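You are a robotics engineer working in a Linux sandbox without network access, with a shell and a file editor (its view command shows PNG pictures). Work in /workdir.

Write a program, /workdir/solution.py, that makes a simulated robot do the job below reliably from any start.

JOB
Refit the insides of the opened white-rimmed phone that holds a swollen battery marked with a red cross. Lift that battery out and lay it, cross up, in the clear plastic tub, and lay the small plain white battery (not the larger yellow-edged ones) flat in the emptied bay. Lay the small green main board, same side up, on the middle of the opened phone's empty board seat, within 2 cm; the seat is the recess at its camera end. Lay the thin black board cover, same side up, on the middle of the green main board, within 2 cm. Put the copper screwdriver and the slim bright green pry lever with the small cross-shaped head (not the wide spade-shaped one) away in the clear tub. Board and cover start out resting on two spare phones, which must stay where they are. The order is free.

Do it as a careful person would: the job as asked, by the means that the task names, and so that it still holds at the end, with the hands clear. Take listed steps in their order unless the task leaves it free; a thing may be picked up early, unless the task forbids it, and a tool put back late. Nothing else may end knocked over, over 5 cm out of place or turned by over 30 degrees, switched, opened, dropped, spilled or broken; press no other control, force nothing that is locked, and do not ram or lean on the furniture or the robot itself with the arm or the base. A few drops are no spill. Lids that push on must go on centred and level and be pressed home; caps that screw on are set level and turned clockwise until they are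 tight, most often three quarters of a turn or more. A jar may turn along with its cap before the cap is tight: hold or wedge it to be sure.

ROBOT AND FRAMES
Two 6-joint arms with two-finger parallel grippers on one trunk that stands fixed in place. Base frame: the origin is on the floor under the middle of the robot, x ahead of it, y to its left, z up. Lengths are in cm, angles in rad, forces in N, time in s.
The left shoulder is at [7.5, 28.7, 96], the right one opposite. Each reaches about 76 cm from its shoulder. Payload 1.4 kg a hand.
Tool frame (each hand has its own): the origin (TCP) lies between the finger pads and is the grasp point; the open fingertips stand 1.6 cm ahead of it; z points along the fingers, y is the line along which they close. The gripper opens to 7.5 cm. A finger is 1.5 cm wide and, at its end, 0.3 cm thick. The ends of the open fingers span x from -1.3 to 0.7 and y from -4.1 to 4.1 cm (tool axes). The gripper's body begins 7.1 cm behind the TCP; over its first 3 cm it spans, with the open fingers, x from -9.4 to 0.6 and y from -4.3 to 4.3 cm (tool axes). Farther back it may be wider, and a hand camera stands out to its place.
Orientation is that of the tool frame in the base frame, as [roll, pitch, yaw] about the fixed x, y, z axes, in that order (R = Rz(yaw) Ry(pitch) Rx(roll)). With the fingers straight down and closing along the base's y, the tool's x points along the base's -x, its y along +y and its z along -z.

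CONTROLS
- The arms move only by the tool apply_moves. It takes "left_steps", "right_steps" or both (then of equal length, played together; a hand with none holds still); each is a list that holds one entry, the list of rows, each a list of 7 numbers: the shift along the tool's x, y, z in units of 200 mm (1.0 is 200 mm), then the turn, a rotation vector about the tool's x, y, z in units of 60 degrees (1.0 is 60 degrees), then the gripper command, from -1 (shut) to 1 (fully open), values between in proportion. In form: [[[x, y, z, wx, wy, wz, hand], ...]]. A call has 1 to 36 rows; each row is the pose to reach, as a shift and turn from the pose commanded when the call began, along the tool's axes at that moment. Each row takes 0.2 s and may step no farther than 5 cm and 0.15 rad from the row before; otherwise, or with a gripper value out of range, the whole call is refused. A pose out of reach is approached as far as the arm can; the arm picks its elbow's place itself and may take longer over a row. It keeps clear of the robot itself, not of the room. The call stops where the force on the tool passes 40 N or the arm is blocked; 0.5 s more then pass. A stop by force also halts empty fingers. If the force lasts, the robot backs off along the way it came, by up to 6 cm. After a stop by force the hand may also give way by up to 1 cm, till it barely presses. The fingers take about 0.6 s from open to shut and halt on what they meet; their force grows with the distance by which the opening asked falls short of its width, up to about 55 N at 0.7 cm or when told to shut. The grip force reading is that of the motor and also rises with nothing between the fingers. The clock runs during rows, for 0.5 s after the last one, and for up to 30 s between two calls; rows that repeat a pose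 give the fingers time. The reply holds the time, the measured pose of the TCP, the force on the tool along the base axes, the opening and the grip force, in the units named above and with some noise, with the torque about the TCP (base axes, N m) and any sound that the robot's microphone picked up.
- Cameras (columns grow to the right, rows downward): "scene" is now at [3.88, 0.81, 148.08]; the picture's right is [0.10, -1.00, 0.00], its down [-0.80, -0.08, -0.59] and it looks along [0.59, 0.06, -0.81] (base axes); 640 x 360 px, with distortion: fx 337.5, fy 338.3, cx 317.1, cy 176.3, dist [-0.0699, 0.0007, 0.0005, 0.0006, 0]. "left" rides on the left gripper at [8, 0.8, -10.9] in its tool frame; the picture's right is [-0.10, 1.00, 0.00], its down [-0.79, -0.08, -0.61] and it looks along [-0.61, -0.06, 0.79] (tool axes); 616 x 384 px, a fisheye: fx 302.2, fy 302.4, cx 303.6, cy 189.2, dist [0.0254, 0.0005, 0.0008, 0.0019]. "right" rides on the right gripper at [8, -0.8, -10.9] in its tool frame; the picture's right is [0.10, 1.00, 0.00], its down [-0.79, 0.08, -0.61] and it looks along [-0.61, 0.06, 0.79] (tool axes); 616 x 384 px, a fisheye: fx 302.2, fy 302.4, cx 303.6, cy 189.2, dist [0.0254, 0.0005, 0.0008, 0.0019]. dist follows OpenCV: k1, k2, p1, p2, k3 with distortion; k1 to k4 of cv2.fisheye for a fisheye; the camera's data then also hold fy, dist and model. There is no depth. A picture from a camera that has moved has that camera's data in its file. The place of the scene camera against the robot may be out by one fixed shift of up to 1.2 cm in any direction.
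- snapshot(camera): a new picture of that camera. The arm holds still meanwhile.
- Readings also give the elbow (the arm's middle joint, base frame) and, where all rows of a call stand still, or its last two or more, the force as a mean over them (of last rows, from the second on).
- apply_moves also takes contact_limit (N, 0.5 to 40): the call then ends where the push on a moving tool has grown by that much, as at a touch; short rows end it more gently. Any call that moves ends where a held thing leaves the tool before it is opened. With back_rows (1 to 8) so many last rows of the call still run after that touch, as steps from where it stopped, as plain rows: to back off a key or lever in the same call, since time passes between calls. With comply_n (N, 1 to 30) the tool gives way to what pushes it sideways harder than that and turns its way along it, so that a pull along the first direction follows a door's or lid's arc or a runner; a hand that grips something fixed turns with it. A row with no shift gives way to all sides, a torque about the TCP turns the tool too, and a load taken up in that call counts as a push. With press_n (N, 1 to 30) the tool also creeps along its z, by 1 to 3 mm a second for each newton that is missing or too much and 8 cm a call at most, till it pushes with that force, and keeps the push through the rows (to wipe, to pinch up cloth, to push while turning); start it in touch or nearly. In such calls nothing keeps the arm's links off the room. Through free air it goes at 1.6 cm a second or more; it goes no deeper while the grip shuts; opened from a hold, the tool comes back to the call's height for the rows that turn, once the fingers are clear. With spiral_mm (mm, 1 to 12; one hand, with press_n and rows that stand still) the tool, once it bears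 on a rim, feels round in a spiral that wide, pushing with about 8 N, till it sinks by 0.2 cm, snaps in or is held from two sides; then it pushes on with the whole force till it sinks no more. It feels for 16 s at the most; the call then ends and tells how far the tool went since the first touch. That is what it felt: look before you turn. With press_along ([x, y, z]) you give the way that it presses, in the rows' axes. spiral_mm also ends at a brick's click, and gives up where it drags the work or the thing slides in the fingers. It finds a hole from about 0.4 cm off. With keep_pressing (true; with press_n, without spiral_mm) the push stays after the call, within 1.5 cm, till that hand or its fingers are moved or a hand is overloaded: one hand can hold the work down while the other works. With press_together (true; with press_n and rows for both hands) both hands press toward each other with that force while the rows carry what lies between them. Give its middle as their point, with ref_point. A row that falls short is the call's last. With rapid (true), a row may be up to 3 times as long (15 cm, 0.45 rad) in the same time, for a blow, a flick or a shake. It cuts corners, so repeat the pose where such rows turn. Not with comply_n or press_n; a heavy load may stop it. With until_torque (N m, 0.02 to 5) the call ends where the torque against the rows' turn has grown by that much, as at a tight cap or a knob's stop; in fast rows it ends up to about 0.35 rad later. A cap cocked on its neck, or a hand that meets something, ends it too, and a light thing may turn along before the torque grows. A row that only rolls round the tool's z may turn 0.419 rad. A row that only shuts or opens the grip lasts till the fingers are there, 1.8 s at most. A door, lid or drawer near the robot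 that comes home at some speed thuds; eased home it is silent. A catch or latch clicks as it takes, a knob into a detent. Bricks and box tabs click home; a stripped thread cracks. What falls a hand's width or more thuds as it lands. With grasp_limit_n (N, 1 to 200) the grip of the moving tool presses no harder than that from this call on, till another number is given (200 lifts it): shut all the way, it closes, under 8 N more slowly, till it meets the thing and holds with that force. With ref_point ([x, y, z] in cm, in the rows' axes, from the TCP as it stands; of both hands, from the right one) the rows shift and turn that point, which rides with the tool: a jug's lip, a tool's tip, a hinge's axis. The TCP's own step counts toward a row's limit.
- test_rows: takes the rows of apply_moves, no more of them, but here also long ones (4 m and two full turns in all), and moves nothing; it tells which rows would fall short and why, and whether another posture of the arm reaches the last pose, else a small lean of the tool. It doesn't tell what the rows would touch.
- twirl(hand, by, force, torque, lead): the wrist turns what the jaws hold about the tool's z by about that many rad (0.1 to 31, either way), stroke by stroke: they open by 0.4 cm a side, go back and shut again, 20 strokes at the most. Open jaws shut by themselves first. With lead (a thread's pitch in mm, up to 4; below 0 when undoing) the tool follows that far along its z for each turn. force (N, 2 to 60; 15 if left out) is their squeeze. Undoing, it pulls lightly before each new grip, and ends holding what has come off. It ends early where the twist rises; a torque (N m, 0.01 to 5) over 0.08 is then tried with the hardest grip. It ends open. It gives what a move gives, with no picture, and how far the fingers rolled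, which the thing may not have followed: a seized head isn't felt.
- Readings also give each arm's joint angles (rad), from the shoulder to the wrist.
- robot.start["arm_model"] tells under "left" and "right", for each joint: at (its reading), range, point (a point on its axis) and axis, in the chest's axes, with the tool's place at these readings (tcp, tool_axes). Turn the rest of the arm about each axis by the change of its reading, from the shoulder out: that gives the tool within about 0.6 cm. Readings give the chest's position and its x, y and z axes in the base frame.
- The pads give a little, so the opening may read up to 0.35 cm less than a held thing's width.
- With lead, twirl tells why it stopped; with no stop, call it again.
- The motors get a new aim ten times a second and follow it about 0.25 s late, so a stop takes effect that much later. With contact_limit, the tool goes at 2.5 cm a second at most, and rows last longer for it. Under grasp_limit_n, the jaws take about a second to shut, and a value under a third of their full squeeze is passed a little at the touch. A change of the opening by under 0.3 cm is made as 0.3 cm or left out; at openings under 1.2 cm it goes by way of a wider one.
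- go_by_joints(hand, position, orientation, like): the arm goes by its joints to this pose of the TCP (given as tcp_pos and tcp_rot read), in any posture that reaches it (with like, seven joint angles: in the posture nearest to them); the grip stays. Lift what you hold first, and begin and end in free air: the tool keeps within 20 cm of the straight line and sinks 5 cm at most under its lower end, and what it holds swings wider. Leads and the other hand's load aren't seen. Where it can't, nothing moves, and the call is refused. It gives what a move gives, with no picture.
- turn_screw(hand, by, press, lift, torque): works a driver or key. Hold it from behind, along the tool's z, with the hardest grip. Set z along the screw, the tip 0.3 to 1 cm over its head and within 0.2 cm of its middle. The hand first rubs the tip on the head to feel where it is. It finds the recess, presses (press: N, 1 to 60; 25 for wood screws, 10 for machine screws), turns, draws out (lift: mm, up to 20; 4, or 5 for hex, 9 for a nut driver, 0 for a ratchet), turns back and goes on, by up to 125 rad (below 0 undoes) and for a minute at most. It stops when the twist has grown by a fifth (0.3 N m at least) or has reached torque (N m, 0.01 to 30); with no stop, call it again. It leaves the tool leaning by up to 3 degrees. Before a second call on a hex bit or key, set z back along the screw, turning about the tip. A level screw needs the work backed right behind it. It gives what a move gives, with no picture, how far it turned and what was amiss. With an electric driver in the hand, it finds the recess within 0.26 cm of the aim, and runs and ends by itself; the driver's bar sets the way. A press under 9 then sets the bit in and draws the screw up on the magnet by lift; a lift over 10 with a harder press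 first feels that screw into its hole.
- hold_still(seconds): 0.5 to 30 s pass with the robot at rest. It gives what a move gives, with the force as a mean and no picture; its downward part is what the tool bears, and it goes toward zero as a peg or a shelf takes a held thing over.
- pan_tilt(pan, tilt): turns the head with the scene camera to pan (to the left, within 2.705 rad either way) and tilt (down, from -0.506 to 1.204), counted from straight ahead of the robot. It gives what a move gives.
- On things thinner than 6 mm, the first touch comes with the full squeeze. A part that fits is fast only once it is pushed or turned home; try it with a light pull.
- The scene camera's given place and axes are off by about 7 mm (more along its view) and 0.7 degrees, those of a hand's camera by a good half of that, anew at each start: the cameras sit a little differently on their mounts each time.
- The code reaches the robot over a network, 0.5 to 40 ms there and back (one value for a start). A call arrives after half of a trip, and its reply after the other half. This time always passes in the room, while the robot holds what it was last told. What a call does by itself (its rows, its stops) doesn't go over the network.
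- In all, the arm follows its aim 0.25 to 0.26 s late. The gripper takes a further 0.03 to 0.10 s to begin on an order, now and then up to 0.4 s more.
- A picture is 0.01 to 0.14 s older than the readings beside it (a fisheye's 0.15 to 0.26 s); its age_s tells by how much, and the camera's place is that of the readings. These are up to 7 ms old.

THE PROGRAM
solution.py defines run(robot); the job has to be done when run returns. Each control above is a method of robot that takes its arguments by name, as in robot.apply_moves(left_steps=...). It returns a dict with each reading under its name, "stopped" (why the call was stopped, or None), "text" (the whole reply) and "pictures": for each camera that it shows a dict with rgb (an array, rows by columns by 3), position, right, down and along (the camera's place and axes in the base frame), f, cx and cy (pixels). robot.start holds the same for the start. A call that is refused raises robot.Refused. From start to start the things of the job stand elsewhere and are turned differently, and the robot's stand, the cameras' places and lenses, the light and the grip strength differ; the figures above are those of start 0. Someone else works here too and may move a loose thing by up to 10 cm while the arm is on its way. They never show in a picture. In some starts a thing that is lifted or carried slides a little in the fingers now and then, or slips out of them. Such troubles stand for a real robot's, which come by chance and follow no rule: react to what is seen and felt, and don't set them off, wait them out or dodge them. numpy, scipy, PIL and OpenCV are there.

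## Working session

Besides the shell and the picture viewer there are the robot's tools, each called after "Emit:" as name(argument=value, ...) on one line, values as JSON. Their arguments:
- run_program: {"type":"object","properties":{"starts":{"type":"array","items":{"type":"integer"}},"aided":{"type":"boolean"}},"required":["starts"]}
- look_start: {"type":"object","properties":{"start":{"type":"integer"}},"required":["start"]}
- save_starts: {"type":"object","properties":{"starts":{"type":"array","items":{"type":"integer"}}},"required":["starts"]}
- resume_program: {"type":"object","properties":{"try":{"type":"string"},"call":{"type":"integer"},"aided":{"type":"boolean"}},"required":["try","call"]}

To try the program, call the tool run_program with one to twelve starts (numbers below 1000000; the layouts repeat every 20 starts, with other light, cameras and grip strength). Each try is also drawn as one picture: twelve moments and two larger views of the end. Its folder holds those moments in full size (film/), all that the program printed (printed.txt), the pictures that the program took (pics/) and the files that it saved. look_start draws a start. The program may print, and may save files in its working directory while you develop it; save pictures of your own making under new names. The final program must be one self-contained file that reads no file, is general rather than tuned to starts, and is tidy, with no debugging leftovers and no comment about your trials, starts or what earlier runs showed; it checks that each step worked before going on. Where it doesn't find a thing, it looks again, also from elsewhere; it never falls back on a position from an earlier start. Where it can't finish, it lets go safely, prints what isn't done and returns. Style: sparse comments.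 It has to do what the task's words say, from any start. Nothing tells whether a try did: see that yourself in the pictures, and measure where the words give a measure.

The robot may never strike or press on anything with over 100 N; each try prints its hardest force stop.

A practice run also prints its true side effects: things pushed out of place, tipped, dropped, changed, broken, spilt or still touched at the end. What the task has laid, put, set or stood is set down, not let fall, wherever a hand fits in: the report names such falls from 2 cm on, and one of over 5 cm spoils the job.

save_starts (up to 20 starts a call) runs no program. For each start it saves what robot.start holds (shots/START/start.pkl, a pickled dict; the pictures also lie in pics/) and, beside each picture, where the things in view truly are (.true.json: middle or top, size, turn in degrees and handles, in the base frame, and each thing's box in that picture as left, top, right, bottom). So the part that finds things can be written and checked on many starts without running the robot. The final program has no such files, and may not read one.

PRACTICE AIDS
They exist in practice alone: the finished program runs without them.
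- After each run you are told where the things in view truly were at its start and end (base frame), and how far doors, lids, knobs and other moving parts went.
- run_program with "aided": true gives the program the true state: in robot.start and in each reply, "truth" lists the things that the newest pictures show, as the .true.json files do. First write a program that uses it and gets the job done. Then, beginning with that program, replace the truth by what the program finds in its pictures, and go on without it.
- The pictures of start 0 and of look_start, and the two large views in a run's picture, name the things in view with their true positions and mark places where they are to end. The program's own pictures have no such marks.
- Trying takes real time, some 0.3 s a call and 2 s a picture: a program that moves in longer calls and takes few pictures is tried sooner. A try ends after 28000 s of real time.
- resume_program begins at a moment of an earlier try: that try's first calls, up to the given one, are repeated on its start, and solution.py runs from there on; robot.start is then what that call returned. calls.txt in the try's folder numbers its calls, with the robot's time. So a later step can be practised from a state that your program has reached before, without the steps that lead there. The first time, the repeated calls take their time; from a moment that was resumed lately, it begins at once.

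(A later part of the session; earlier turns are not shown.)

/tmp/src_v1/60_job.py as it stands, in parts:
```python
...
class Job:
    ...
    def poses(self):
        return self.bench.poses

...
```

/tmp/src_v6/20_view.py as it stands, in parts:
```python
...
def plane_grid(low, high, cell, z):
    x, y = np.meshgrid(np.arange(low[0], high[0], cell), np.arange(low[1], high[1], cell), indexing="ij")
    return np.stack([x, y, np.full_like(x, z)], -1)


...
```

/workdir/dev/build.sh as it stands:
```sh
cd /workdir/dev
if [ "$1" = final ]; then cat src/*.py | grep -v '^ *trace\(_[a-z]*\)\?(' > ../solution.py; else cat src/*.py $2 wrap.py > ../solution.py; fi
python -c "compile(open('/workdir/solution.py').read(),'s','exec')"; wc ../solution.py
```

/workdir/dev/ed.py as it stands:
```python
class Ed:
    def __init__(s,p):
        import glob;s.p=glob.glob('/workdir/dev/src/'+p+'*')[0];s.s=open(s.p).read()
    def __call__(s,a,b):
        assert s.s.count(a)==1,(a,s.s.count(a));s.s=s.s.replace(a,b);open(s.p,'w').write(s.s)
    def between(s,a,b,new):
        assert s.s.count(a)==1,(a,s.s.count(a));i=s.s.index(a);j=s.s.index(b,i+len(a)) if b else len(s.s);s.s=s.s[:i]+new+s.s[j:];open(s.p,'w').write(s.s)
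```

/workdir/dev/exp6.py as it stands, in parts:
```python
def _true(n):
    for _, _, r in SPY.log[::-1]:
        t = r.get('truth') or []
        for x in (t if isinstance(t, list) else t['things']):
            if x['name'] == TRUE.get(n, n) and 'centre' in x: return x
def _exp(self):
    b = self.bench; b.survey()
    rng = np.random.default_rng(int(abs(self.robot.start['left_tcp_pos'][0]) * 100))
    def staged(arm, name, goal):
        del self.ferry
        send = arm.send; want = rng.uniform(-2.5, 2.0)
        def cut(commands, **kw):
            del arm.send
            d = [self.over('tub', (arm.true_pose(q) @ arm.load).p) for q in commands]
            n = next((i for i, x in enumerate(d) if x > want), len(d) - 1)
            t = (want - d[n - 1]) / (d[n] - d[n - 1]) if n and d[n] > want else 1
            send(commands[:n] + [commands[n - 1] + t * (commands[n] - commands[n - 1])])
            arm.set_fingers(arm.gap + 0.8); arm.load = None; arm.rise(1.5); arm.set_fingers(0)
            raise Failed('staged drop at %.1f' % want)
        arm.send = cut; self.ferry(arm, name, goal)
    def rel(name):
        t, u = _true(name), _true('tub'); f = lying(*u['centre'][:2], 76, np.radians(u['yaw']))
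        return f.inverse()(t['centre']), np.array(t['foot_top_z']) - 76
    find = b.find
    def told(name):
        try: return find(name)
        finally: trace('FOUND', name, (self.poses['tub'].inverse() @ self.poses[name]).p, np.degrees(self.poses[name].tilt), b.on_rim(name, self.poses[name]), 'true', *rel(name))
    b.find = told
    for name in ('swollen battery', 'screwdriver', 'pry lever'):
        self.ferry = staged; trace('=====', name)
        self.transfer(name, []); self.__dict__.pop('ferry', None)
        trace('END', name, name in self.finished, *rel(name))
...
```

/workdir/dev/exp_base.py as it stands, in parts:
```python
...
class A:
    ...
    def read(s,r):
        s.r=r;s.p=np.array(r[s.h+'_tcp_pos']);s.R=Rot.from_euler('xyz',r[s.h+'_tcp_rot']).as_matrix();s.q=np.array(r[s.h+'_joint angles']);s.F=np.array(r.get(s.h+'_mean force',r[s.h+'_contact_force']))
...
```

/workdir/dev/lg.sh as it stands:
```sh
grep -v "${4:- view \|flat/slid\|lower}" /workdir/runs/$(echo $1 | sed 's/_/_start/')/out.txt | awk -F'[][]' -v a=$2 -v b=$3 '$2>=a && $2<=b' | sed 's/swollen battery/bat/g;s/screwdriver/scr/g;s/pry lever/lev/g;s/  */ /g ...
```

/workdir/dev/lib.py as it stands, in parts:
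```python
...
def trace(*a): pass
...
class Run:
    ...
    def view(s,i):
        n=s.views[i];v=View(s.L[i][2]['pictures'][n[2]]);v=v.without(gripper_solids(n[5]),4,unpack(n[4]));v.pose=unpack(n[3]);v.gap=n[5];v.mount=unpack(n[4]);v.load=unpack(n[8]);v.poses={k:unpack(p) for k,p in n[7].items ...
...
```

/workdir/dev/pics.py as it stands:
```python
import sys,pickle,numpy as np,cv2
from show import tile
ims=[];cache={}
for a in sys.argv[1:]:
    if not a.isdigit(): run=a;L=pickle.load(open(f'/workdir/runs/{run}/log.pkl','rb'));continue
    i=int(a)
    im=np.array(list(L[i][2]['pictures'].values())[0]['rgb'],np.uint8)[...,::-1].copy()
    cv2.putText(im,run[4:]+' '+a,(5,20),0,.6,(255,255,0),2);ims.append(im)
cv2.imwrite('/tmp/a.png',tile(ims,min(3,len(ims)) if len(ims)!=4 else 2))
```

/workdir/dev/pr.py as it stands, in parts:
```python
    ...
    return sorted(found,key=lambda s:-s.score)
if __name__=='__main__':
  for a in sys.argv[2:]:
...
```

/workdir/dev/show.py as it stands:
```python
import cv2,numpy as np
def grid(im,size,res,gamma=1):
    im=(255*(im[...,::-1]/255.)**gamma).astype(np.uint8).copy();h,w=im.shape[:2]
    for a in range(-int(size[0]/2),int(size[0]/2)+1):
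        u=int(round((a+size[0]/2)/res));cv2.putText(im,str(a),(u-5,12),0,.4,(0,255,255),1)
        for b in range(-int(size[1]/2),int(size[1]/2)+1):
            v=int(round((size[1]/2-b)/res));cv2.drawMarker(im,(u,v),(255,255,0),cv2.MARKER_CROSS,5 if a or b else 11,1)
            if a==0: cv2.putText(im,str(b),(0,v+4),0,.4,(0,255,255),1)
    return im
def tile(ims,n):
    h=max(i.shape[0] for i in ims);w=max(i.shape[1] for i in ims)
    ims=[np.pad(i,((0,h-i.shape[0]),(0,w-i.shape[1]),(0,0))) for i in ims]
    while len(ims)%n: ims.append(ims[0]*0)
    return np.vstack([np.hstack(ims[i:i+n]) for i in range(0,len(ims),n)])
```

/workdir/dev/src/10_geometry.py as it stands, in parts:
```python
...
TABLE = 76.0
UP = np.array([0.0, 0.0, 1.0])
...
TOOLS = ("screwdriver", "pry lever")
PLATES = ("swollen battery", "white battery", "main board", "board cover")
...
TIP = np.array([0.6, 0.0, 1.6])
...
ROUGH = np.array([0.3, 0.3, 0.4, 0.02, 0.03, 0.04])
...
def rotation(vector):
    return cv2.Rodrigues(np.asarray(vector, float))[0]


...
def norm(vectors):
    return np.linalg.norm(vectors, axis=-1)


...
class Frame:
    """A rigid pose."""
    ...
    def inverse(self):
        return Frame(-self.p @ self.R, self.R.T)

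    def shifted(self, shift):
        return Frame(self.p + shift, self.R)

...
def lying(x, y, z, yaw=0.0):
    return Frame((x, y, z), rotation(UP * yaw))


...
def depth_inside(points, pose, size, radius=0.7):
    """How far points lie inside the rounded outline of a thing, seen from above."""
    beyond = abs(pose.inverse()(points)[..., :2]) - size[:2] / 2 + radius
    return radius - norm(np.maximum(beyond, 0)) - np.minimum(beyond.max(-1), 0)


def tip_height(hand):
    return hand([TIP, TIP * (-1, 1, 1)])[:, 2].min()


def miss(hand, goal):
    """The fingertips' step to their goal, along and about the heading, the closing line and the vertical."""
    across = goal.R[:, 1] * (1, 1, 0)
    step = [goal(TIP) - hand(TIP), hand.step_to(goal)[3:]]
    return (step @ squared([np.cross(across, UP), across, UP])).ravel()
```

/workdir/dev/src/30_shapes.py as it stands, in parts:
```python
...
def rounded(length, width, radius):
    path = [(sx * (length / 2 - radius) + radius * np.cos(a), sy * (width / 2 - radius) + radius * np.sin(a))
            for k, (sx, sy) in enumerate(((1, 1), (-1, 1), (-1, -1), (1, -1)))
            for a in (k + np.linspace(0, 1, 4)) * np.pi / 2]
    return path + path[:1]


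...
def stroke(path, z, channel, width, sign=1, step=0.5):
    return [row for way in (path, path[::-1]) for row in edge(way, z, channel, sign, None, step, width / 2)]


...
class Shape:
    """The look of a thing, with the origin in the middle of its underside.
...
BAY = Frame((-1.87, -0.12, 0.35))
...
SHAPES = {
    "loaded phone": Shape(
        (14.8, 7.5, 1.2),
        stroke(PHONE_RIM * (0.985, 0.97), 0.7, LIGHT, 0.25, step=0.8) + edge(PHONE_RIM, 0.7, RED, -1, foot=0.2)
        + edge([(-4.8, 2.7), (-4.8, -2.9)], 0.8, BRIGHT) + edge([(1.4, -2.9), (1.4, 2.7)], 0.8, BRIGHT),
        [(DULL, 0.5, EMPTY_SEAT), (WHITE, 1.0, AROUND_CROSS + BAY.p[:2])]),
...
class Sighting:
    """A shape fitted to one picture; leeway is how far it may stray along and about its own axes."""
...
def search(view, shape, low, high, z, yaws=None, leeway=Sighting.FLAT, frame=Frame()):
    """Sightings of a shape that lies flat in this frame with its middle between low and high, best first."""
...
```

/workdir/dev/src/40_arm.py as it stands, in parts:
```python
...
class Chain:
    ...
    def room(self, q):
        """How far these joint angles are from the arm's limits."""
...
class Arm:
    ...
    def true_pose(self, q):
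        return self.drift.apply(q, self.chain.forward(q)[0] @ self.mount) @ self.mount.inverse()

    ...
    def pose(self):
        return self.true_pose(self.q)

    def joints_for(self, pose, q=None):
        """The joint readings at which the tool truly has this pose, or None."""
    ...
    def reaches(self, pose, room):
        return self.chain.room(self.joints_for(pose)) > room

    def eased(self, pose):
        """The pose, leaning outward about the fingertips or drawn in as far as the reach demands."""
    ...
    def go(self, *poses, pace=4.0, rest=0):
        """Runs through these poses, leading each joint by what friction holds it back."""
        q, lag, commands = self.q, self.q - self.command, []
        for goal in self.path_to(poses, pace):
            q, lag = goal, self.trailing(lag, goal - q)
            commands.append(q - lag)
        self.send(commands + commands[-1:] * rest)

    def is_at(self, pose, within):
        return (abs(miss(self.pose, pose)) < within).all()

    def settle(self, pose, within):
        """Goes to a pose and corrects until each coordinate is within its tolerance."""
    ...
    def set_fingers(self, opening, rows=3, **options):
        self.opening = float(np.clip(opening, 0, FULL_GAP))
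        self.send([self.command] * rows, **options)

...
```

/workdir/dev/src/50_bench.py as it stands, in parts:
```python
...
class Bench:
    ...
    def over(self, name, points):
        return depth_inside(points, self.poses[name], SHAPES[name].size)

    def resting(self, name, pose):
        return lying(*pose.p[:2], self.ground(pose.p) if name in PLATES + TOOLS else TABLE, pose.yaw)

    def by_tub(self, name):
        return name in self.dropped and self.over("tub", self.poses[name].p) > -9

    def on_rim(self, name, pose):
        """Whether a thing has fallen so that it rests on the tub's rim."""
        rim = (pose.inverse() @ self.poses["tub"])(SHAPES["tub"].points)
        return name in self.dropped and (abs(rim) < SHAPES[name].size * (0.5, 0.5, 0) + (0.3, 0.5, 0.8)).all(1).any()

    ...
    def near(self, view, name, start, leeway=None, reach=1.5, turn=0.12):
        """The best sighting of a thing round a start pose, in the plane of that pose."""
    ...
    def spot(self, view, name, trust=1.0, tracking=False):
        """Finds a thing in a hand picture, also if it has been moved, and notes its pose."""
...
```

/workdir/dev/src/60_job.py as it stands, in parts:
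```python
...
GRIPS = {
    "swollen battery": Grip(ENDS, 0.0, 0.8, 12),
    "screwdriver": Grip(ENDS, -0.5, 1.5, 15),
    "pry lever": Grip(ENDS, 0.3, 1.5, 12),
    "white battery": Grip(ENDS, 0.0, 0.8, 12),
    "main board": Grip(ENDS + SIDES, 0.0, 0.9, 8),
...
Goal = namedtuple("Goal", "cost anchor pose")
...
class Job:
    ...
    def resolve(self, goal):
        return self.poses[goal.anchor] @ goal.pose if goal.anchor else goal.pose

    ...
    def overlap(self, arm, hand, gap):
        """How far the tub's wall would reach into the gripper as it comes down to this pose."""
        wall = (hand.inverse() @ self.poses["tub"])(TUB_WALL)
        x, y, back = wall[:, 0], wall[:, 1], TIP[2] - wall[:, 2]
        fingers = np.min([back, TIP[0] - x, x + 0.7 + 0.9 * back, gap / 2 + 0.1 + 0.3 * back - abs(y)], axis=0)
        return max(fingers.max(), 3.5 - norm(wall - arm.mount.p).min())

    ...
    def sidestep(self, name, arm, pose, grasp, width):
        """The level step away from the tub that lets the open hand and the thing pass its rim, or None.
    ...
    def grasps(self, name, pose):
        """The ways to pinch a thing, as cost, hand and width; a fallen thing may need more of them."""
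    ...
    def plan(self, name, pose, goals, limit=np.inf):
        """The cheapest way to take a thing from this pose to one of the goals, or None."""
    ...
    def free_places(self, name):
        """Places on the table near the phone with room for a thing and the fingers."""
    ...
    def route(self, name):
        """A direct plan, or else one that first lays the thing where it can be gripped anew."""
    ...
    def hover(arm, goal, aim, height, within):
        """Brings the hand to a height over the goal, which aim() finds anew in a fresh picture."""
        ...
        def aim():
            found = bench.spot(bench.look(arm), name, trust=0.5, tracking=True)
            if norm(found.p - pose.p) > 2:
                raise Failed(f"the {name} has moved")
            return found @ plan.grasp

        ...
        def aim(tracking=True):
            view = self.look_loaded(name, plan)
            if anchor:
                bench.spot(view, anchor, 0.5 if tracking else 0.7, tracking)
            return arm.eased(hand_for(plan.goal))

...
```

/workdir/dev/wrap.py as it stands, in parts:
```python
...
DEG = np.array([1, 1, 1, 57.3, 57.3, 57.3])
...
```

```bash
cd /workdir/dev; X=' view \|flat/slid\|lower\|see \|hover\|again\|lifted\|END.*True'; for s in 16 3; do echo "-- $s"; sh lg.sh 020_$s $([ $s = 3 ] && echo 140 || echo 35) 225 "$X" | cut -c1-100 | head -26; done; echo '-- 18'; sh lg.sh 020_18 35 50 ' view \|near' | head -5; sh lg.sh 020_18 150 300 "$X" | head -14 | cut -c1-100;  echo '-- 0'; sh lg.sh 020_0 35 700 "$X" | grep 'plan \|grip\|FOUND' | head -32 | cut -c1-80
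```

```text
-- 16
[35] TROUBLE bat staged drop at -1.0
[39] FOUND bat [-0.83 9.4 0.02] 0.0 False true [-0.54 9.31 0.4 ] [0. 0.8]
[39] plan bat right 3.13 lean -0.0 width 6.5 tub [0. 0. 1.7] 0.0
[49] touch [-0.12 0.15 -0.11 0.22 0.05 -0.36] tip [ 51.89 -10.01 76.11]
[51] gripped 6.35
[64] touch [-0.17 0.18 -0.09 0.16 0.19 0.16] tip [51.98 -9.79 76.11]
[69] TROUBLE bat the tub is not where it was
[72] FOUND tub [0. 0. 0.] 0.0 False true [0. 0. 2.] [0. 4.1]
[74] FOUND bat [-1.23 17.07 0.04] 0.0 False true [-1. 17.1 0.4] [0. 0.8]
[74] plan bat right 0.53 lean -0.0 width 5.8 tub [0. 0. 1.7] 0.0
[84] touch [-0.14 -0.06 -0.02 -0.15 0.33 0.06] tip [51.58 -9.27 76.11]
[86] gripped 5.74
[96] touch [-0.01 -0.08 -0.06 -0.08 -0.03 0.14] tip [ 52.69 -26.25 77.76]
[101] ===== scr
[101] plan scr right 0.44 lean -0.0 width 0.75 tub [ 0. -3.9 1.85] 0.0
[108] touch [ 0.54 -0.2 -0.05 0.08 0.25 -0.21] tip [40.89 -9.48 76.15]
[110] gripped 0.65
[117] TROUBLE scr staged drop at 0.5
[129] planes [ 0.04 -0.03 0.08 -0.09 0.16] -0.08 4.12 0.01 0.04
[129] FOUND scr [-6.65 6.1 4.2 ] 2.04 True true [-6. 6. 4.4] [3.7 5.1]
[129] plan scr right 0.44 lean -0.0 width 0.75 tub [ 0. -3.9 1.85] 0.0
[137] gripped 0.7
[150] touch [ 0.1 -0.05 -0.13 0.3 0.08 -0.4 ] tip [ 45.33 -20.45 79.59]
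[155] TROUBLE scr the scr is not where it was
[199] FOUND scr [-6.84 6.08 0.1 ] 0.0 False true [-5.9 5.9 4.4] [3.7 5. ]
[199] TROUBLE scr the scr is nowhere to be seen
-- 3
[146] planes [-0.01 0.01 0.07] 0.18 1.76 0.04 -0.54
[146] FOUND lev [0.54 9.44 1.86] 28.15 True true [-0.6 -9.5 2.4] [-0.2 5.1]
[146] plan lev right 1.31 lean -7.0 width 0.7 tub [ 0. -3.9 1.85] 0.0
[154] gripped 0.63
[210] !! apply_moves None {'right hand out of reach, approached as far as the arm can': "row 1 (row 
[210] TROUBLE lev the right arm stopped short: None
[220] FOUND lev [ 1.16 -5.36 0.1 ] 0.0 False true [-0.3 4.7 1.1] [-0.3 2.4]
[220] TROUBLE lev no hand can take the lev to its place
[223] FOUND lev [ 1.07 -5.42 0.1 ] 0.0 False true [-0.3 4.7 1.1] [-0.3 2.4]
[223] TROUBLE lev no hand can take the lev to its place
[224] END lev False [-0.3 4.7 1.1] [-0.3 2.4]
-- 18
[35] TROUBLE bat staged drop at -0.5
[39] see bat wide 0.22 seen 0.94 [48.32 2.99 79.98] yaw 163.37 tilt 24.96 true [46.2, 3.4, 78.6] [76.0, 81.2]
[43] see bat wide 0.37 seen 1.0 [47.09 3.2 75.9 ] yaw -149.3 tilt 0.0 true [46.2, 3.4, 78.6] [76.0, 81.2]
[45] see bat wide 0.23 seen 0.97 [44.73 12.86 75.85] yaw 178.96 tilt 0.0 true [46.2, 3.4, 78.6] [76.0, 81.2]
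[50] see bat wide 0.31 seen 1.0 [47.85 4.54 75.96] yaw 41.93 tilt 0.0 true [46.2, 3.4, 78.6] [76.0, 81.2]
[152] touch [-0.1 -0.02 0.01 -0.14 -0.04 -0.09] tip [38.98 -3.59 76.09]
[154] gripped 0.61
[161] TROUBLE lev staged drop at -0.6
[173] planes [ 0.02 -0.04 0.03 -0. 0. ] 0.04 0.02 0.0 -0.0
[173] FOUND lev [0.06 6.9 0.12] 0.09 False true [-0.2 -6.8 0.2] [-0.1 0.5]
[173] plan lev right 2.91 lean -0.0 width 0.7 tub [0. 3.9 1.85] 3.14
[183] touch [ 0.15 -0.7 0.16 -1.15 -0.75 -0.14] tip [46.37 -5.88 75.96]
[190] touch [ 0.39 -0.63 0.12 -1.13 -1.38 0.1 ] tip [46.36 -6.09 76. ]
[197] touch [ 0.28 -0.62 0.16 -1.16 -0.82 0.14] tip [46.38 -6.03 75.96]
[204] touch [ 0.23 -0.56 0.16 -1.05 -0.83 0.37] tip [46.41 -6. 75.95]
[206] gripped 0.62
[211] TROUBLE lev the right arm cannot reach [51. -6. 81.]
[233] planes [-0. 0. -0.03] 0.52 -0.77 -0.03 0.06
[233] FOUND lev [0.1 3.84 0.64] 3.66 False true [-0.04 -3.7 0.8 ] [-0.1 1.7]
-- 0
[42] FOUND bat [11.27 5.29 -0.13] 0.0 False true [11.2 5.2 0.4] [0. 0.8]
[42] plan bat right 8.04 lean 29.0 width 5.8 tub [0. 0. 1.7] -1.57
[94] gripped 5.94
[110] FOUND bat [13.08 5.19 -0.22] 0.0 False true [13.19 5.07 0.4 ] [0. 0.8]
[110] plan bat right 7.87 lean 29.0 width 5.8 tub [0. 0. 1.7] -1.57
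[134] gripped 5.92
[150] FOUND bat [13.12 5.46 -0.15] 0.0 False true [13.19 5.27 0.4 ] [0. 0.8]
[150] plan bat right 9.55 lean 29.0 width 5.8 tub [0. 0. 1.7] -1.57
[164] gripped 5.91
[180] FOUND bat [13.02 5.47 -0.18] 0.0 False true [13.09 5.27 0.4 ] [0. 0.8]
[180] plan bat right 11.82 lean 29.0 width 5.8 tub [0. 0. 1.7] -1.57
[195] gripped 0.0
[199] FOUND bat [13.44 5.12 -0.13] 0.0 False true [13.49 4.87 0.4 ] [0. 0.8]
[199] plan scr right 0.73 lean 6.0 width 0.75 tub [0. 3.9 1.85] 3.14
[209] gripped 0.66
[228] FOUND scr [2.09 8.03 0.3 ] 2.41 False true [1.54 7.87 0.4 ] [-0.1 0.9]
[228] plan scr right 2.47 lean -0.0 width 0.75 tub [0. 3.9 1.85] 3.14
[246] gripped 0.64
[260] plan lev right 1.61 lean -0.0 width 0.7 tub [0. 3.9 2.15] 3.14
[269] gripped 0.59
[288] FOUND lev [0.96 7.66 0.04] 1.02 False true [0.97 7.72 0.2 ] [-0.1 0.5]
[288] plan lev right 3.47 lean -0.0 width 0.7 tub [0. 3.9 2.15] 3.14
[487] gripped 0.0
[499] FOUND lev [1.11 7.61 0.12] 0.29 False true [1.17 7.62 0.2 ] [-0.1 0.5]
[499] plan lev right 5.12 lean 6.0 width 0.7 tub [0. 3.9 2.15] 3.14
[615] gripped 0.0
[627] FOUND lev [0.88 8.41 0.13] 0.89 False true [0.96 8.36 0.2 ] [-0.1 0.5]
[627] plan lev right 4.37 lean 6.0 width 0.7 tub [0. 3.9 2.15] 0.0
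[639] gripped 0.59
```

```bash
cd /workdir/dev; sh lg.sh 020_16 39 57 ' view \|flat/slid\|lower\|see bat' | cut -c1-110 | head -12; sh lg.sh 020_16 137 143 | cut -c1-110 | head -5; echo; sh lg.sh 020_3 154 210 | cut -c1-115 | head -12; echo; sh lg.sh 020_0 288 350 | cut -c1-115 | head -9; echo;  sh lg.sh 020_18 206 211 | cut -c1-115 | head; python pics.py 020_start16 $(python -c "
from lib import *
print(*[i for i in Run('020_start16').views if 48<i<57][:3])") 020_start0 $(python -c "
from lib import *
R=Run('020_start0');print([i for i in R.views if i<134][-1],[i for i in R.views if i>300][0])") 020_start18 43; python -c "
import cv2;a=cv2.imread('/tmp/a.png');cv2.imwrite('/tmp/a.png',cv2.resize(a,None,fx=.8,fy=.8,interpolation=cv2.INTER_AREA))"
```

```text
[39] see tub near 0.7 seen 0.8 [ 52.8 -18.92 76. ] yaw 1.03 tilt 0.0 true [51.0, -19.1, 78.0] [76.0, 80.0]
[39] see tub wide 0.7 seen 0.8 [ 52.81 -18.92 76. ] yaw 1.04 tilt 0.0 true [51.0, -19.1, 78.0] [76.0, 80.0]
[39] see bat near 0.1 seen 1.0 [ 52.04 -10.56 75.9 ] yaw 1.07 tilt 0.0 true [50.3, -9.8, 76.4] [76.0, 76.8]
[39] see bat wide 0.52 seen 1.0 [51.81 -9.53 76.02] yaw -7.4 tilt 0.0 true [50.3, -9.8, 76.4] [76.0, 76.8]
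[39] FOUND bat [-0.83 9.4 0.02] 0.0 False true [-0.54 9.31 0.4 ] [0. 0.8]
[39] plan bat right 3.13 lean -0.0 width 6.5 tub [0. 0. 1.7] 0.0
[41] see tub near 0.57 seen 0.44 [ 52.76 -18.93 76. ] yaw 1.05 tilt 0.0 true [51.0, -19.1, 78.0] [76.0, 80.0]
[41] see tub wide 0.57 seen 0.44 [ 52.76 -18.93 76. ] yaw 1.05 tilt 0.0 true [51.0, -19.1, 78.0] [76.0, 80.0]
[41] see bat near 0.62 seen 1.0 [51.81 -9.56 76.08] yaw -8.0 tilt 0.0 true [50.3, -9.8, 76.4] [76.0, 76.8]
[41] see bat wide 0.62 seen 1.0 [51.81 -9.56 76.08] yaw -8.0 tilt 0.0 true [50.3, -9.8, 76.4] [76.0, 76.8]
[46] see bat near 0.59 seen 1.0 [51.82 -9.55 76.02] yaw -8.3 tilt 0.0 true [50.3, -9.8, 76.4] [76.0, 76.8]
[46] hover [-0.22 0.07 -0.01 0.29 -0.07 -0.54]
[137] gripped 0.7
[139] lifted 0.68
[140] see scr held 0.33 seen 0.42 [ 46.42 -20.59 80.87] yaw 0.8 tilt 1.8 true [45.3, -20.8, 81.1] [80.5, 81.6]
[142] see scr held 0.29 seen 0.44 [ 47.55 -27.34 82.82] yaw 0.37 tilt 12.92 true [46.6, -27.7, 82.9] [81.4, 84
[142] see tub near 0.12 seen 0.48 [ 52.62 -27.21 76. ] yaw 4.02 tilt 0.0 true [51.8, -33.6, 79.4] [75.9, 83.0]

[154] gripped 0.63
[156] lifted 0.63
[157] see lev held 0.58 seen 0.32 [ 49.48 -16.23 79.05] yaw -167.07 tilt 27.36 true [48.2, -15.5, 79.5] [77.0, 82.1
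[159] see lev held 0.58 seen 0.32 [ 62.61 -16.8 82.1 ] yaw 90.15 tilt 8.42 true [61.4, -15.9, 82.7] [82.3, 83.1]
[159] see tub near 0.77 seen 0.62 [ 59.29 -16.81 76. ] yaw 89.29 tilt 0.0 true [58.1, -16.0, 78.0] [76.0, 80.0]
[161] see lev held 0.55 seen 0.32 [ 63.12 -16.83 79.35] yaw 88.96 tilt 8.72 true [61.9, -15.9, 80.0] [79.6, 80.3]
[161] see tub near 0.67 seen 0.52 [ 59.32 -16.8 76. ] yaw 89.31 tilt 0.0 true [58.1, -16.0, 78.0] [76.0, 80.0]
[161] hover [ 0.02 0.09 -0.2 -0.12 0.06 0.35]
[173] see lev held 0.53 seen 0.32 [ 63.7 -16.75 78.26] yaw 88.98 tilt 9.79 true [62.6, -16.1, 79.0] [78.6, 79.3]
[173] see tub near 0.53 seen 0.43 [ 59.43 -16.45 76. ] yaw 89.11 tilt 0.0 true [58.2, -15.9, 78.0] [76.0, 80.0]
[173] hover [-0.24 -0.37 -0.43 -1.2 -0.44 0.09]
[185] see lev held 0.53 seen 0.32 [ 63.79 -16.76 78.32] yaw 89.25 tilt 9.67 true [62.5, -15.9, 79.0] [78.6, 79.3]

[288] see tub near 0.61 seen 0.69 [ 63.77 -20.25 76. ] yaw 89.73 tilt 0.0 true [64.2, -19.8, 78.0] [76.0, 80.1]
[288] see tub wide 0.61 seen 0.69 [ 63.77 -20.25 76. ] yaw 89.73 tilt 0.0 true [64.2, -19.8, 78.0] [76.0, 80.1]
[288] see lev near 0.84 seen 1.0 [ 56.11 -19.29 76.1 ] yaw -90.89 tilt 0.0 true [56.5, -18.7, 76.2] [75.9, 76.5]
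[288] planes [ 0.02 -0.01 -0.01 0. -0. ] 0.11 -0.05 0.01 -0.02
[288] FOUND lev [0.96 7.66 0.04] 1.02 False true [0.97 7.72 0.2 ] [-0.1 0.5]
[288] plan lev right 3.47 lean -0.0 width 0.7 tub [0. 3.9 2.15] 3.14
[291] see tub near 0.8 seen 0.81 [ 63.8 -20.43 76. ] yaw 89.61 tilt 0.0 true [64.2, -19.8, 78.0] [76.0, 80.1]
[291] see lev near 0.84 seen 1.0 [ 56.14 -19.32 76.04] yaw -90.89 tilt 1.02 true [56.5, -18.7, 76.2] [75.9, 76.5]
[305] see lev near 0.91 seen 0.93 [ 56.15 -19.36 76.04] yaw -91.07 tilt 1.02 true [56.5, -18.7, 76.2] [75.9, 76.5]

[206] gripped 0.62
[208] lifted 0.62
[209] see lev held 0.57 seen 0.39 [44.93 -4.78 77.48] yaw -88.9 tilt 0.4 true [44.2, -6.2, 77.6] [77.3, 77.9]
[211] see lev held 0.47 seen 0.39 [50.16 -4.81 80.83] yaw -91.03 tilt 2.56 true [49.2, -6.0, 81.0] [80.7, 81.3]
[211] see tub near 0.75 seen 0.46 [55.1 -5.03 76. ] yaw 89.85 tilt 0.0 true [54.2, -6.1, 78.0] [76.0, 80.1]
[211] TROUBLE lev the right arm cannot reach [51. -6. 81.]
```

View /tmp/a.png

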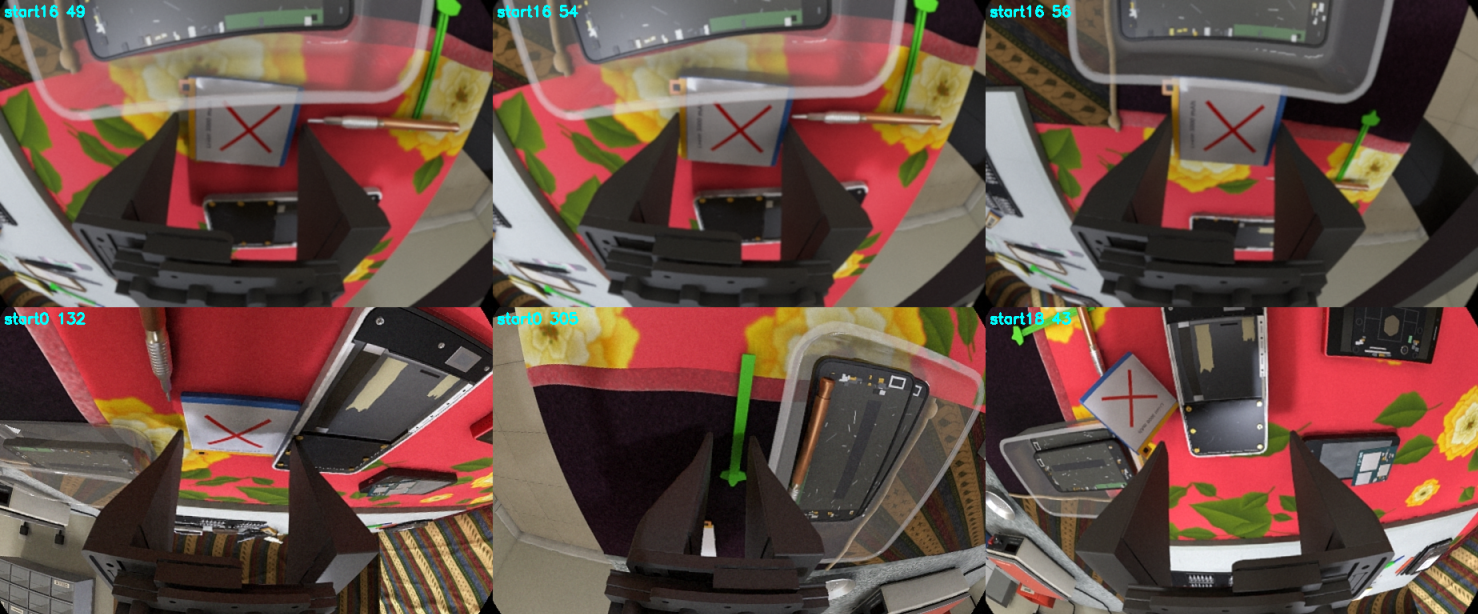

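```bash
cd /workdir/dev; grep -h 'TROUBLE.*\(left the tool\|slipped\)' ../runs/01[2-8]_start*/out.txt | awk '{print $3}' | sort | uniq -c; cat > e1.py <<'EOF'
from ed import Ed
e=Ed('50')
e.between('''        start, shape, tub = self.resting''','''    def merit''','''        start = self.resting(name, self.poses[name])
        yield self.near(view, name, start, reach=11, turn=np.pi)
        if self.by_tub(name) and name in TOOLS:
            yield self.near(view, name, lying(*start.p[:2], TABLE + 3.5), reach=11, turn=np.pi)
        elif self.by_tub(name):
            rim = self.poses["tub"](np.insert(TUB_RIM, 2, SHAPES["tub"].size[2], axis=1))
            for (a, b), tilt in product(zip(rim, rim[1:]), np.linspace(-1.2, 1.2, 17)):
                reach = np.array([4, norm(b - a) / 2 + 3])
                plane = lying(*(a + b) / 2, np.arctan2(a[0] - b[0], b[1] - a[1])) @ Frame(R=rotation((0, tilt, 0)))
                if norm(plane.p - start.p) < reach[1] + 6 and plane.inverse()(view.pose.p)[2] > 3:
                    yield from search(view, SHAPES[name], -reach, reach, 0, None, Sighting.LOOSE, plane)

''')
e=Ed('30')
e('''TUB_FILL = 1.7
''','''TUB_RIM = rounded(17.0, 12.0, 1.9)
TUB_FILL = 1.7
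''')
e('''    "tub": Shape(
        (17.4, 12.4, 4.0), stroke(rounded(17.0, 12.0, 1.9), 3.95''','''    "tub": Shape((17.4, 12.4, 4.0), stroke(TUB_RIM, 3.95''')
e=Ed('60')
e('''pose(SHAPES[name].points) + step).max() < 0:''','''pose(SHAPES[name].points) + step).max() < -1:''')
e.between('''        for k in range(6):
            arm.settle(goal.shifted''','''    def touch_down''','''        for k in range(6):
            target = arm.eased(goal.shifted(UP * height))
            arm.settle(target, within)
            stuck = k > 0 and not arm.is_at(target, within + np.minimum(ROUGH, 0.15))
            goal = aim()
            trace("   hover", miss(arm.pose, goal.shifted(UP * height)) * DEG, "STUCK" * stuck)
            if stuck or arm.is_at(arm.eased(goal.shifted(UP * height)), (1.3 + 0.3 * k) * within):
                break
        return goal

''')
e.between('''        if self.over("tub", pose.p) > -8:''','''        else:
            goal = self.touch_down''','''        if self.over("tub", pose.p) > -8:
            arm.set_fingers(arm.opening)
            steps = [plan.sidestep]
            if plan.sidestep.any() and self.overlap(arm, goal, arm.opening) > -0.1:
                # The soft arm has to aim beyond the thing to edge the tub aside.
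                steps.append(-1.3 * plan.sidestep / norm(plan.sidestep))
            arm.go(*[arm.eased(goal.shifted(UP * height + step)) for step in steps], pace=0.8, rest=2)
        if on_rim:
            goal = self.hover(arm, goal, aim, height, within)
            depths = [d for d in (0.6, 0.3) if self.overlap(arm, goal.shifted(-UP * d), plan.width) < 0]
            arm.settle(goal.shifted(-UP * max(depths, default=0.3 if name in PLATES else -0.1)), np.minimum(within, 0.15))
''')
e('''            self.hover(arm, self.hover(arm, goal, aim, 1.3, ROUGH), aim, 0, np.minimum(ROUGH, 0.2))
''','''            height = max(self.resolve(plan.goal).p[2] - tip_height(goal), 0)
            self.hover(arm, self.hover(arm, goal, aim, height + 1.3, ROUGH), aim, height, np.minimum(ROUGH, 0.2))
''')
EOF
python e1.py; cat > rt.py <<'EOF'
"""rt.py RUN:idx:name  -> route from the logged state"""
from lib import *
import lib
def job_at(R,i):
    class Rb: start=R.L[0][2];Refused=KeyError
    j=Job(Rb);b=j.bench;v=R.view(i);b.poses.update(v.poses);b.dropped=set(PLATES+TOOLS);m=b.poses['phone'].p
    class C: middle=m
    b.cloth=C;b.spares=[lying(m[0]-5,m[1]+14,76,np.pi/2),lying(m[0]+9,m[1]+13,76,np.pi/2)]
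    return j,b,v
if __name__=='__main__':
  lib.trace=lambda *a:print(*a)
  for a in sys.argv[1:]:
    r,i,n=a.split(':');name=[k for k in GRIPS if n in k][0];R=Run(r.replace('_','_start'));i=[k for k in R.views if k<=int(i)][-1];j,b,v=job_at(R,i);t=time.time()
    try:p=b.spot(v,name)
    except Lost:print(a,'lost');continue
    print(a,p.p,np.degrees([p.yaw,p.tilt]),b.on_rim(name,p),round(time.time()-t))
    try:j.route(name)
    except Failed as e:
        print(e,b.free_places(name))
        for c,g,w in j.grasps(name,p):
            if abs(g(TIP)[:2]).max()<.7:print('  c%.1f w%.1f hd%d ln%d'%(c,w,np.degrees(np.arctan2(-(p@g).R[0,1],(p@g).R[1,1])),np.degrees(np.arcsin(-g.R[2,0]))),'ov%.1f'%j.overlap(b.arms[0],p@g,w+.8),[round(float(x.chain.room(x.joints_for(p@g))),2) for x in b.arms])
EOF
sh lg.sh 020_6 30 80 ' view \|see ' | grep FOUND; (python rt.py 020_18:43:swollen 018_69:52:swollen > o0 & python rt.py 020_6:$(sh lg.sh 020_6 30 80 | grep FOUND | head -1 | tr -d '[' | cut -d']' -f1):swollen 020_0:42:swollen > o1; wait); cat o0 o1 | head -50
```

```text
      4 board
      4 main
     10 swollen
     11 white
[54] FOUND bat [10.06 6.32 2.24] 50.72 True true [-10.4 -6.1 2.5] [0. 5.]
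[57] FOUND bat [10.06 6.38 2.29] 50.81 True true [-10.4 -6.1 2.5] [0. 5.]
020_18:43:swollen [47.23  4.1  78.21] [31.48 52.54] True 12
  plan swollen battery left 10.923357766158453 lean -14.0 width 6.5 None [48.97 35.13 76.  ] 3.124300738530693
018_69:52:swollen [50.26  5.13 77.9 ] [ 2.41 47.77] True 19
  plan swollen battery left 11.20096539008853 lean -14.0 width 6.5 None [49.93 34.78 76.  ] -3.1308547586619024
020_6:54:swollen [52.53 -5.58 78.19] [ 3.46 50.34] True 10Traceback (most recent call last):
  File "/workdir/dev/rt.py", line 17, in <module>
    try:j.route(name)
        ~~~~~~~^^^^^^
  File "/workdir/dev/src/60_job.py", line 206, in route
    raise Unreachable(name)
lib.Unreachable: no hand can take the swollen battery to its place

During handling of the above exception, another exception occurred:

Traceback (most recent call last):
  File "/workdir/dev/rt.py", line 19, in <module>
    print(e,b.free_places(name))
            ^^^^^^^^^^^^^
AttributeError: 'Bench' object has no attribute 'free_places'
```

```bash
cd /workdir/dev; sed -i 's/b.free_places/j.free_places/' rt.py; python rt.py 020_6:54:swollen 020_0:42:swollen | cut -c1-150 | head -30
```

```text
020_6:54:swollen [52.53 -5.58 78.19] [ 3.46 50.34] True 10
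no hand can take the swollen battery to its place [array([53.7 , 24.41, 76.  ]), array([44.7 , 26.41, 76.  ]), array([62.7 , 25.41, 76.  ]), array([ 5
  c4.8 w6.5 hd93 ln24 ov-1.3 [-0.08, -1.0]
  c4.4 w6.5 hd93 ln29 ov-1.4 [-0.08, -1.0]
  c4.2 w6.5 hd93 ln34 ov-1.5 [-0.09, -1.0]
  c4.2 w6.5 hd93 ln38 ov-1.5 [-1.0, -1.0]
  c4.4 w6.5 hd93 ln42 ov-1.5 [-1.0, -1.0]
  c4.6 w6.5 hd93 ln46 ov-1.6 [-1.0, -1.0]
  c5.1 w6.5 hd-86 ln0 ov-1.6 [0.25, -1.0]
  c5.5 w6.5 hd-86 ln0 ov-0.7 [0.25, -1.0]
  c4.8 w6.5 hd-86 ln-7 ov-1.3 [0.2, -1.0]
  c4.6 w6.5 hd-86 ln-14 ov-1.2 [0.13, -1.0]
  c4.8 w6.5 hd-86 ln-21 ov-1.0 [-1.0, -1.0]
020_0:42:swollen [57.79 -7.23 75.87] [6.97 0.  ] False 10
  plan swollen battery right 8.037511358468612 lean 29.000000000000004 width 5.8 tub [0.  0.  1.7] -1.5707963267948966
```

```bash
cd /workdir/dev; cat > e1.py <<'EOF'
from ed import Ed
e=Ed('60')
e.between('''    def free_places(self''','''        if best is None:
            raise Unreachable''','''    def stopovers(self, name):
        """For each place near the phone with room for a thing and the fingers, the poses it could lie in there."""
        phone = self.poses["phone"]
        if name == "swollen battery" and name in self.bench.dropped and "white battery" not in self.finished:
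            yield [phone @ BAY]
        others = [(pose, SHAPES[other].size) for other, pose in self.poses.items() if other != name]
        others += [(pose, SHAPES["spare phone"].size) for pose in self.bench.spares]
        middle = self.bench.cloth.middle
        places = plane_grid(middle[:2] - (7, 32), middle[:2] + (12, 32), 1.0, TABLE).reshape(-1, 3)
        room = np.min([-depth_inside(places, *other) for other in others], axis=0)
        places, kept = places[room > 5.6], []
        for place in places[np.argsort(norm(places - phone.p))]:
            if len(kept) < 4 and all(norm(place - other) > 9 for other in kept):
                kept.append(place)
                yield [lying(*place, phone.yaw + turn) for turn in np.arange(8) * np.pi / 4]

    def route(self, name):
        """A direct plan, or else one that first lays the thing where it can be gripped anew."""
        pose, goals = self.poses[name], self.goals(name)
        best = self.plan(name, pose, goals)
        for stops in self.stopovers(name) if best is None or best.cost > 5 else ():
            for stop in stops:
                onward = self.plan(name, stop, goals, min(best.cost - 3.5, 4.5) if best else 7)
                first = onward and self.plan(name, pose, [Goal(onward.cost + 3, None, stop)], best.cost if best else 25)
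                best = first or best
            if best and not best.goal.anchor:
                break
''')
e('''                for missed in self.misses[name]:
''','''                for missed in self.misses[name] if pose is self.poses[name] else ():
''')
e('''        self.misses[name].pop()
''','''        self.misses[name].clear()
''')
EOF
python e1.py; python rt.py 020_6:54:swollen 018_69:52:swollen | cut -c1-150 | head; python - <<'EOF'
s=open('exp6.py').read()
s=s.replace("""send = arm.send; want = rng.uniform(-2.5, 2.0)""","""send = arm.send; want = rng.uniform(-2.5, 0.8) if name.startswith('swol') else -rng.uniform(1.5, 9); end = (goal @ arm.load).p""")
s=s.replace("""d = [self.over('tub', (arm.true_pose(q) @ arm.load).p) for q in commands]""","""d = [(arm.true_pose(q) @ arm.load).p for q in commands]
            d = [self.over('tub', p) if name.startswith('swol') else -norm((p - end)[:2]) for p in d]""")
s=s.replace("""t, u = _true(name), _true('tub');""","""t, u = _true(name), _true('tub' if name.startswith('swol') else 'phone');""").replace("np.radians(u['yaw']))","np.radians(u['yaw'] + 90 * (name[:4] != 'swol')))")
s=s.replace("(self.poses['tub'].inverse()","(self.poses['tub' if name.startswith('swol') else 'phone'].inverse()")
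s=s.replace("for name in ('swollen battery', 'screwdriver', 'pry lever'):","for name in PLATES:")
open('exp7.py','w').write(s)
EOF
sh build.sh dev exp7.py
```

```text
020_6:54:swollen [52.53 -5.58 78.19] [ 3.46 50.34] True 8
 1783 10791 87984 ../solution.pyTraceback (most recent call last):
  File "/workdir/dev/rt.py", line 17, in <module>
    try:j.route(name)
        ~~~~~~~^^^^^^
  File "/workdir/dev/src/60_job.py", line 207, in route
    raise Unreachable(name)
lib.Unreachable: no hand can take the swollen battery to its place

During handling of the above exception, another exception occurred:

Traceback (most recent call last):
  File "/workdir/dev/rt.py", line 19, in <module>
    print(e,j.free_places(name))
            ^^^^^^^^^^^^^
AttributeError: 'Job' object has no attribute 'free_places'
```

```bash
cd /workdir/dev; sed -i 's/,j.free_places(name))/)/' rt.py; cat > t.py <<'EOF'
from rt import *
R=Run('020_start6');j,b,v=job_at(R,57);name='swollen battery';p=b.spot(v,name,tracking=True)
stop=b.poses['phone']@BAY;o=j.plan(name,stop,j.goals(name));print(stop.p,o and (o.cost,o.arm.side,o.width))
a=b.arms[0]
for c,g,w in j.grasps(name,p):
    if a.reaches(p@g,0):print(round(c,1),np.degrees(np.arcsin(-g.R[2,0])).round(),g.p,j.sidestep(name,a,p,g,w),a.chain.room(a.joints_for(p@g)).round(2),round(a.chain.room(a.joints_for(stop@g)),2),a.joints_for(stop@g))
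EOF
python t.py
```

```text
[49.83  0.28 76.35] (np.float64(1.904579191999266), 'right', np.float64(5.8))
5.1 -0.0 [0.  0.  1.6] [0. 0. 0.] 0.26 -1.0 None
5.5 -0.0 [-0.   1.   1.6] [0. 0. 0.] 0.26 -1.0 None
5.5 -0.0 [ 0.  -1.   1.6] [0. 0. 0.] 0.25 -1.0 None
4.5 -7.0 [-0.    0.39  1.66] [0. 0. 0.] 0.21 -1.0 None
4.9 -7.0 [-0.    1.39  1.66] [0. 0. 0.] 0.22 -1.0 None
4.9 -7.0 [ 0.   -0.61  1.66] [0. 0. 0.] 0.2 -1.0 None
4.2 -14.0 [-0.   0.2  1.7] [0. 0. 0.] 0.15 -1.0 None
4.6 -14.0 [-0.   1.2  1.7] [0. 0. 0.] 0.17 -1.0 None
4.6 -14.0 [ 0.  -0.8  1.7] [0. 0. 0.] 0.13 -1.0 None
4.4 -21.0 [ 0.   -0.01  1.71] [0. 0. 0.] 0.04 -1.0 None
5.0 -21.0 [-0.    0.99  1.71] [0. 0. 0.] 0.08 -1.0 None
```

```bash
cd /workdir/dev; cat > e1.py <<'EOF'
from ed import Ed
e=Ed('60')
e('''            yield [phone @ BAY]
''','''            yield [phone @ BAY @ Frame(UP * 2.9 * abs(tilt), rotation((tilt, 0, 0))) for tilt in (0, -0.25, 0.25)]
''')
EOF
python e1.py; python rt.py 020_6:54:swollen 018_69:52:swollen | cut -c1-150 | head -5; sh build.sh dev exp7.py
```

```text
020_6:54:swollen [52.53 -5.58 78.19] [ 3.46 50.34] True 7
  plan swollen battery left 12.37404951153863 lean -0.0 width 6.5 None [49.83  0.28 77.08] 0.005153711515149606
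018_69:52:swollen [50.26  5.13 77.9 ] [ 2.41 47.77] True 13
  plan swollen battery left 10.315035322112514 lean -14.0 width 6.5 None [46.07 10.64 76.35] 0.010737894927890904
 1783 10806 88067 ../solution.py
```

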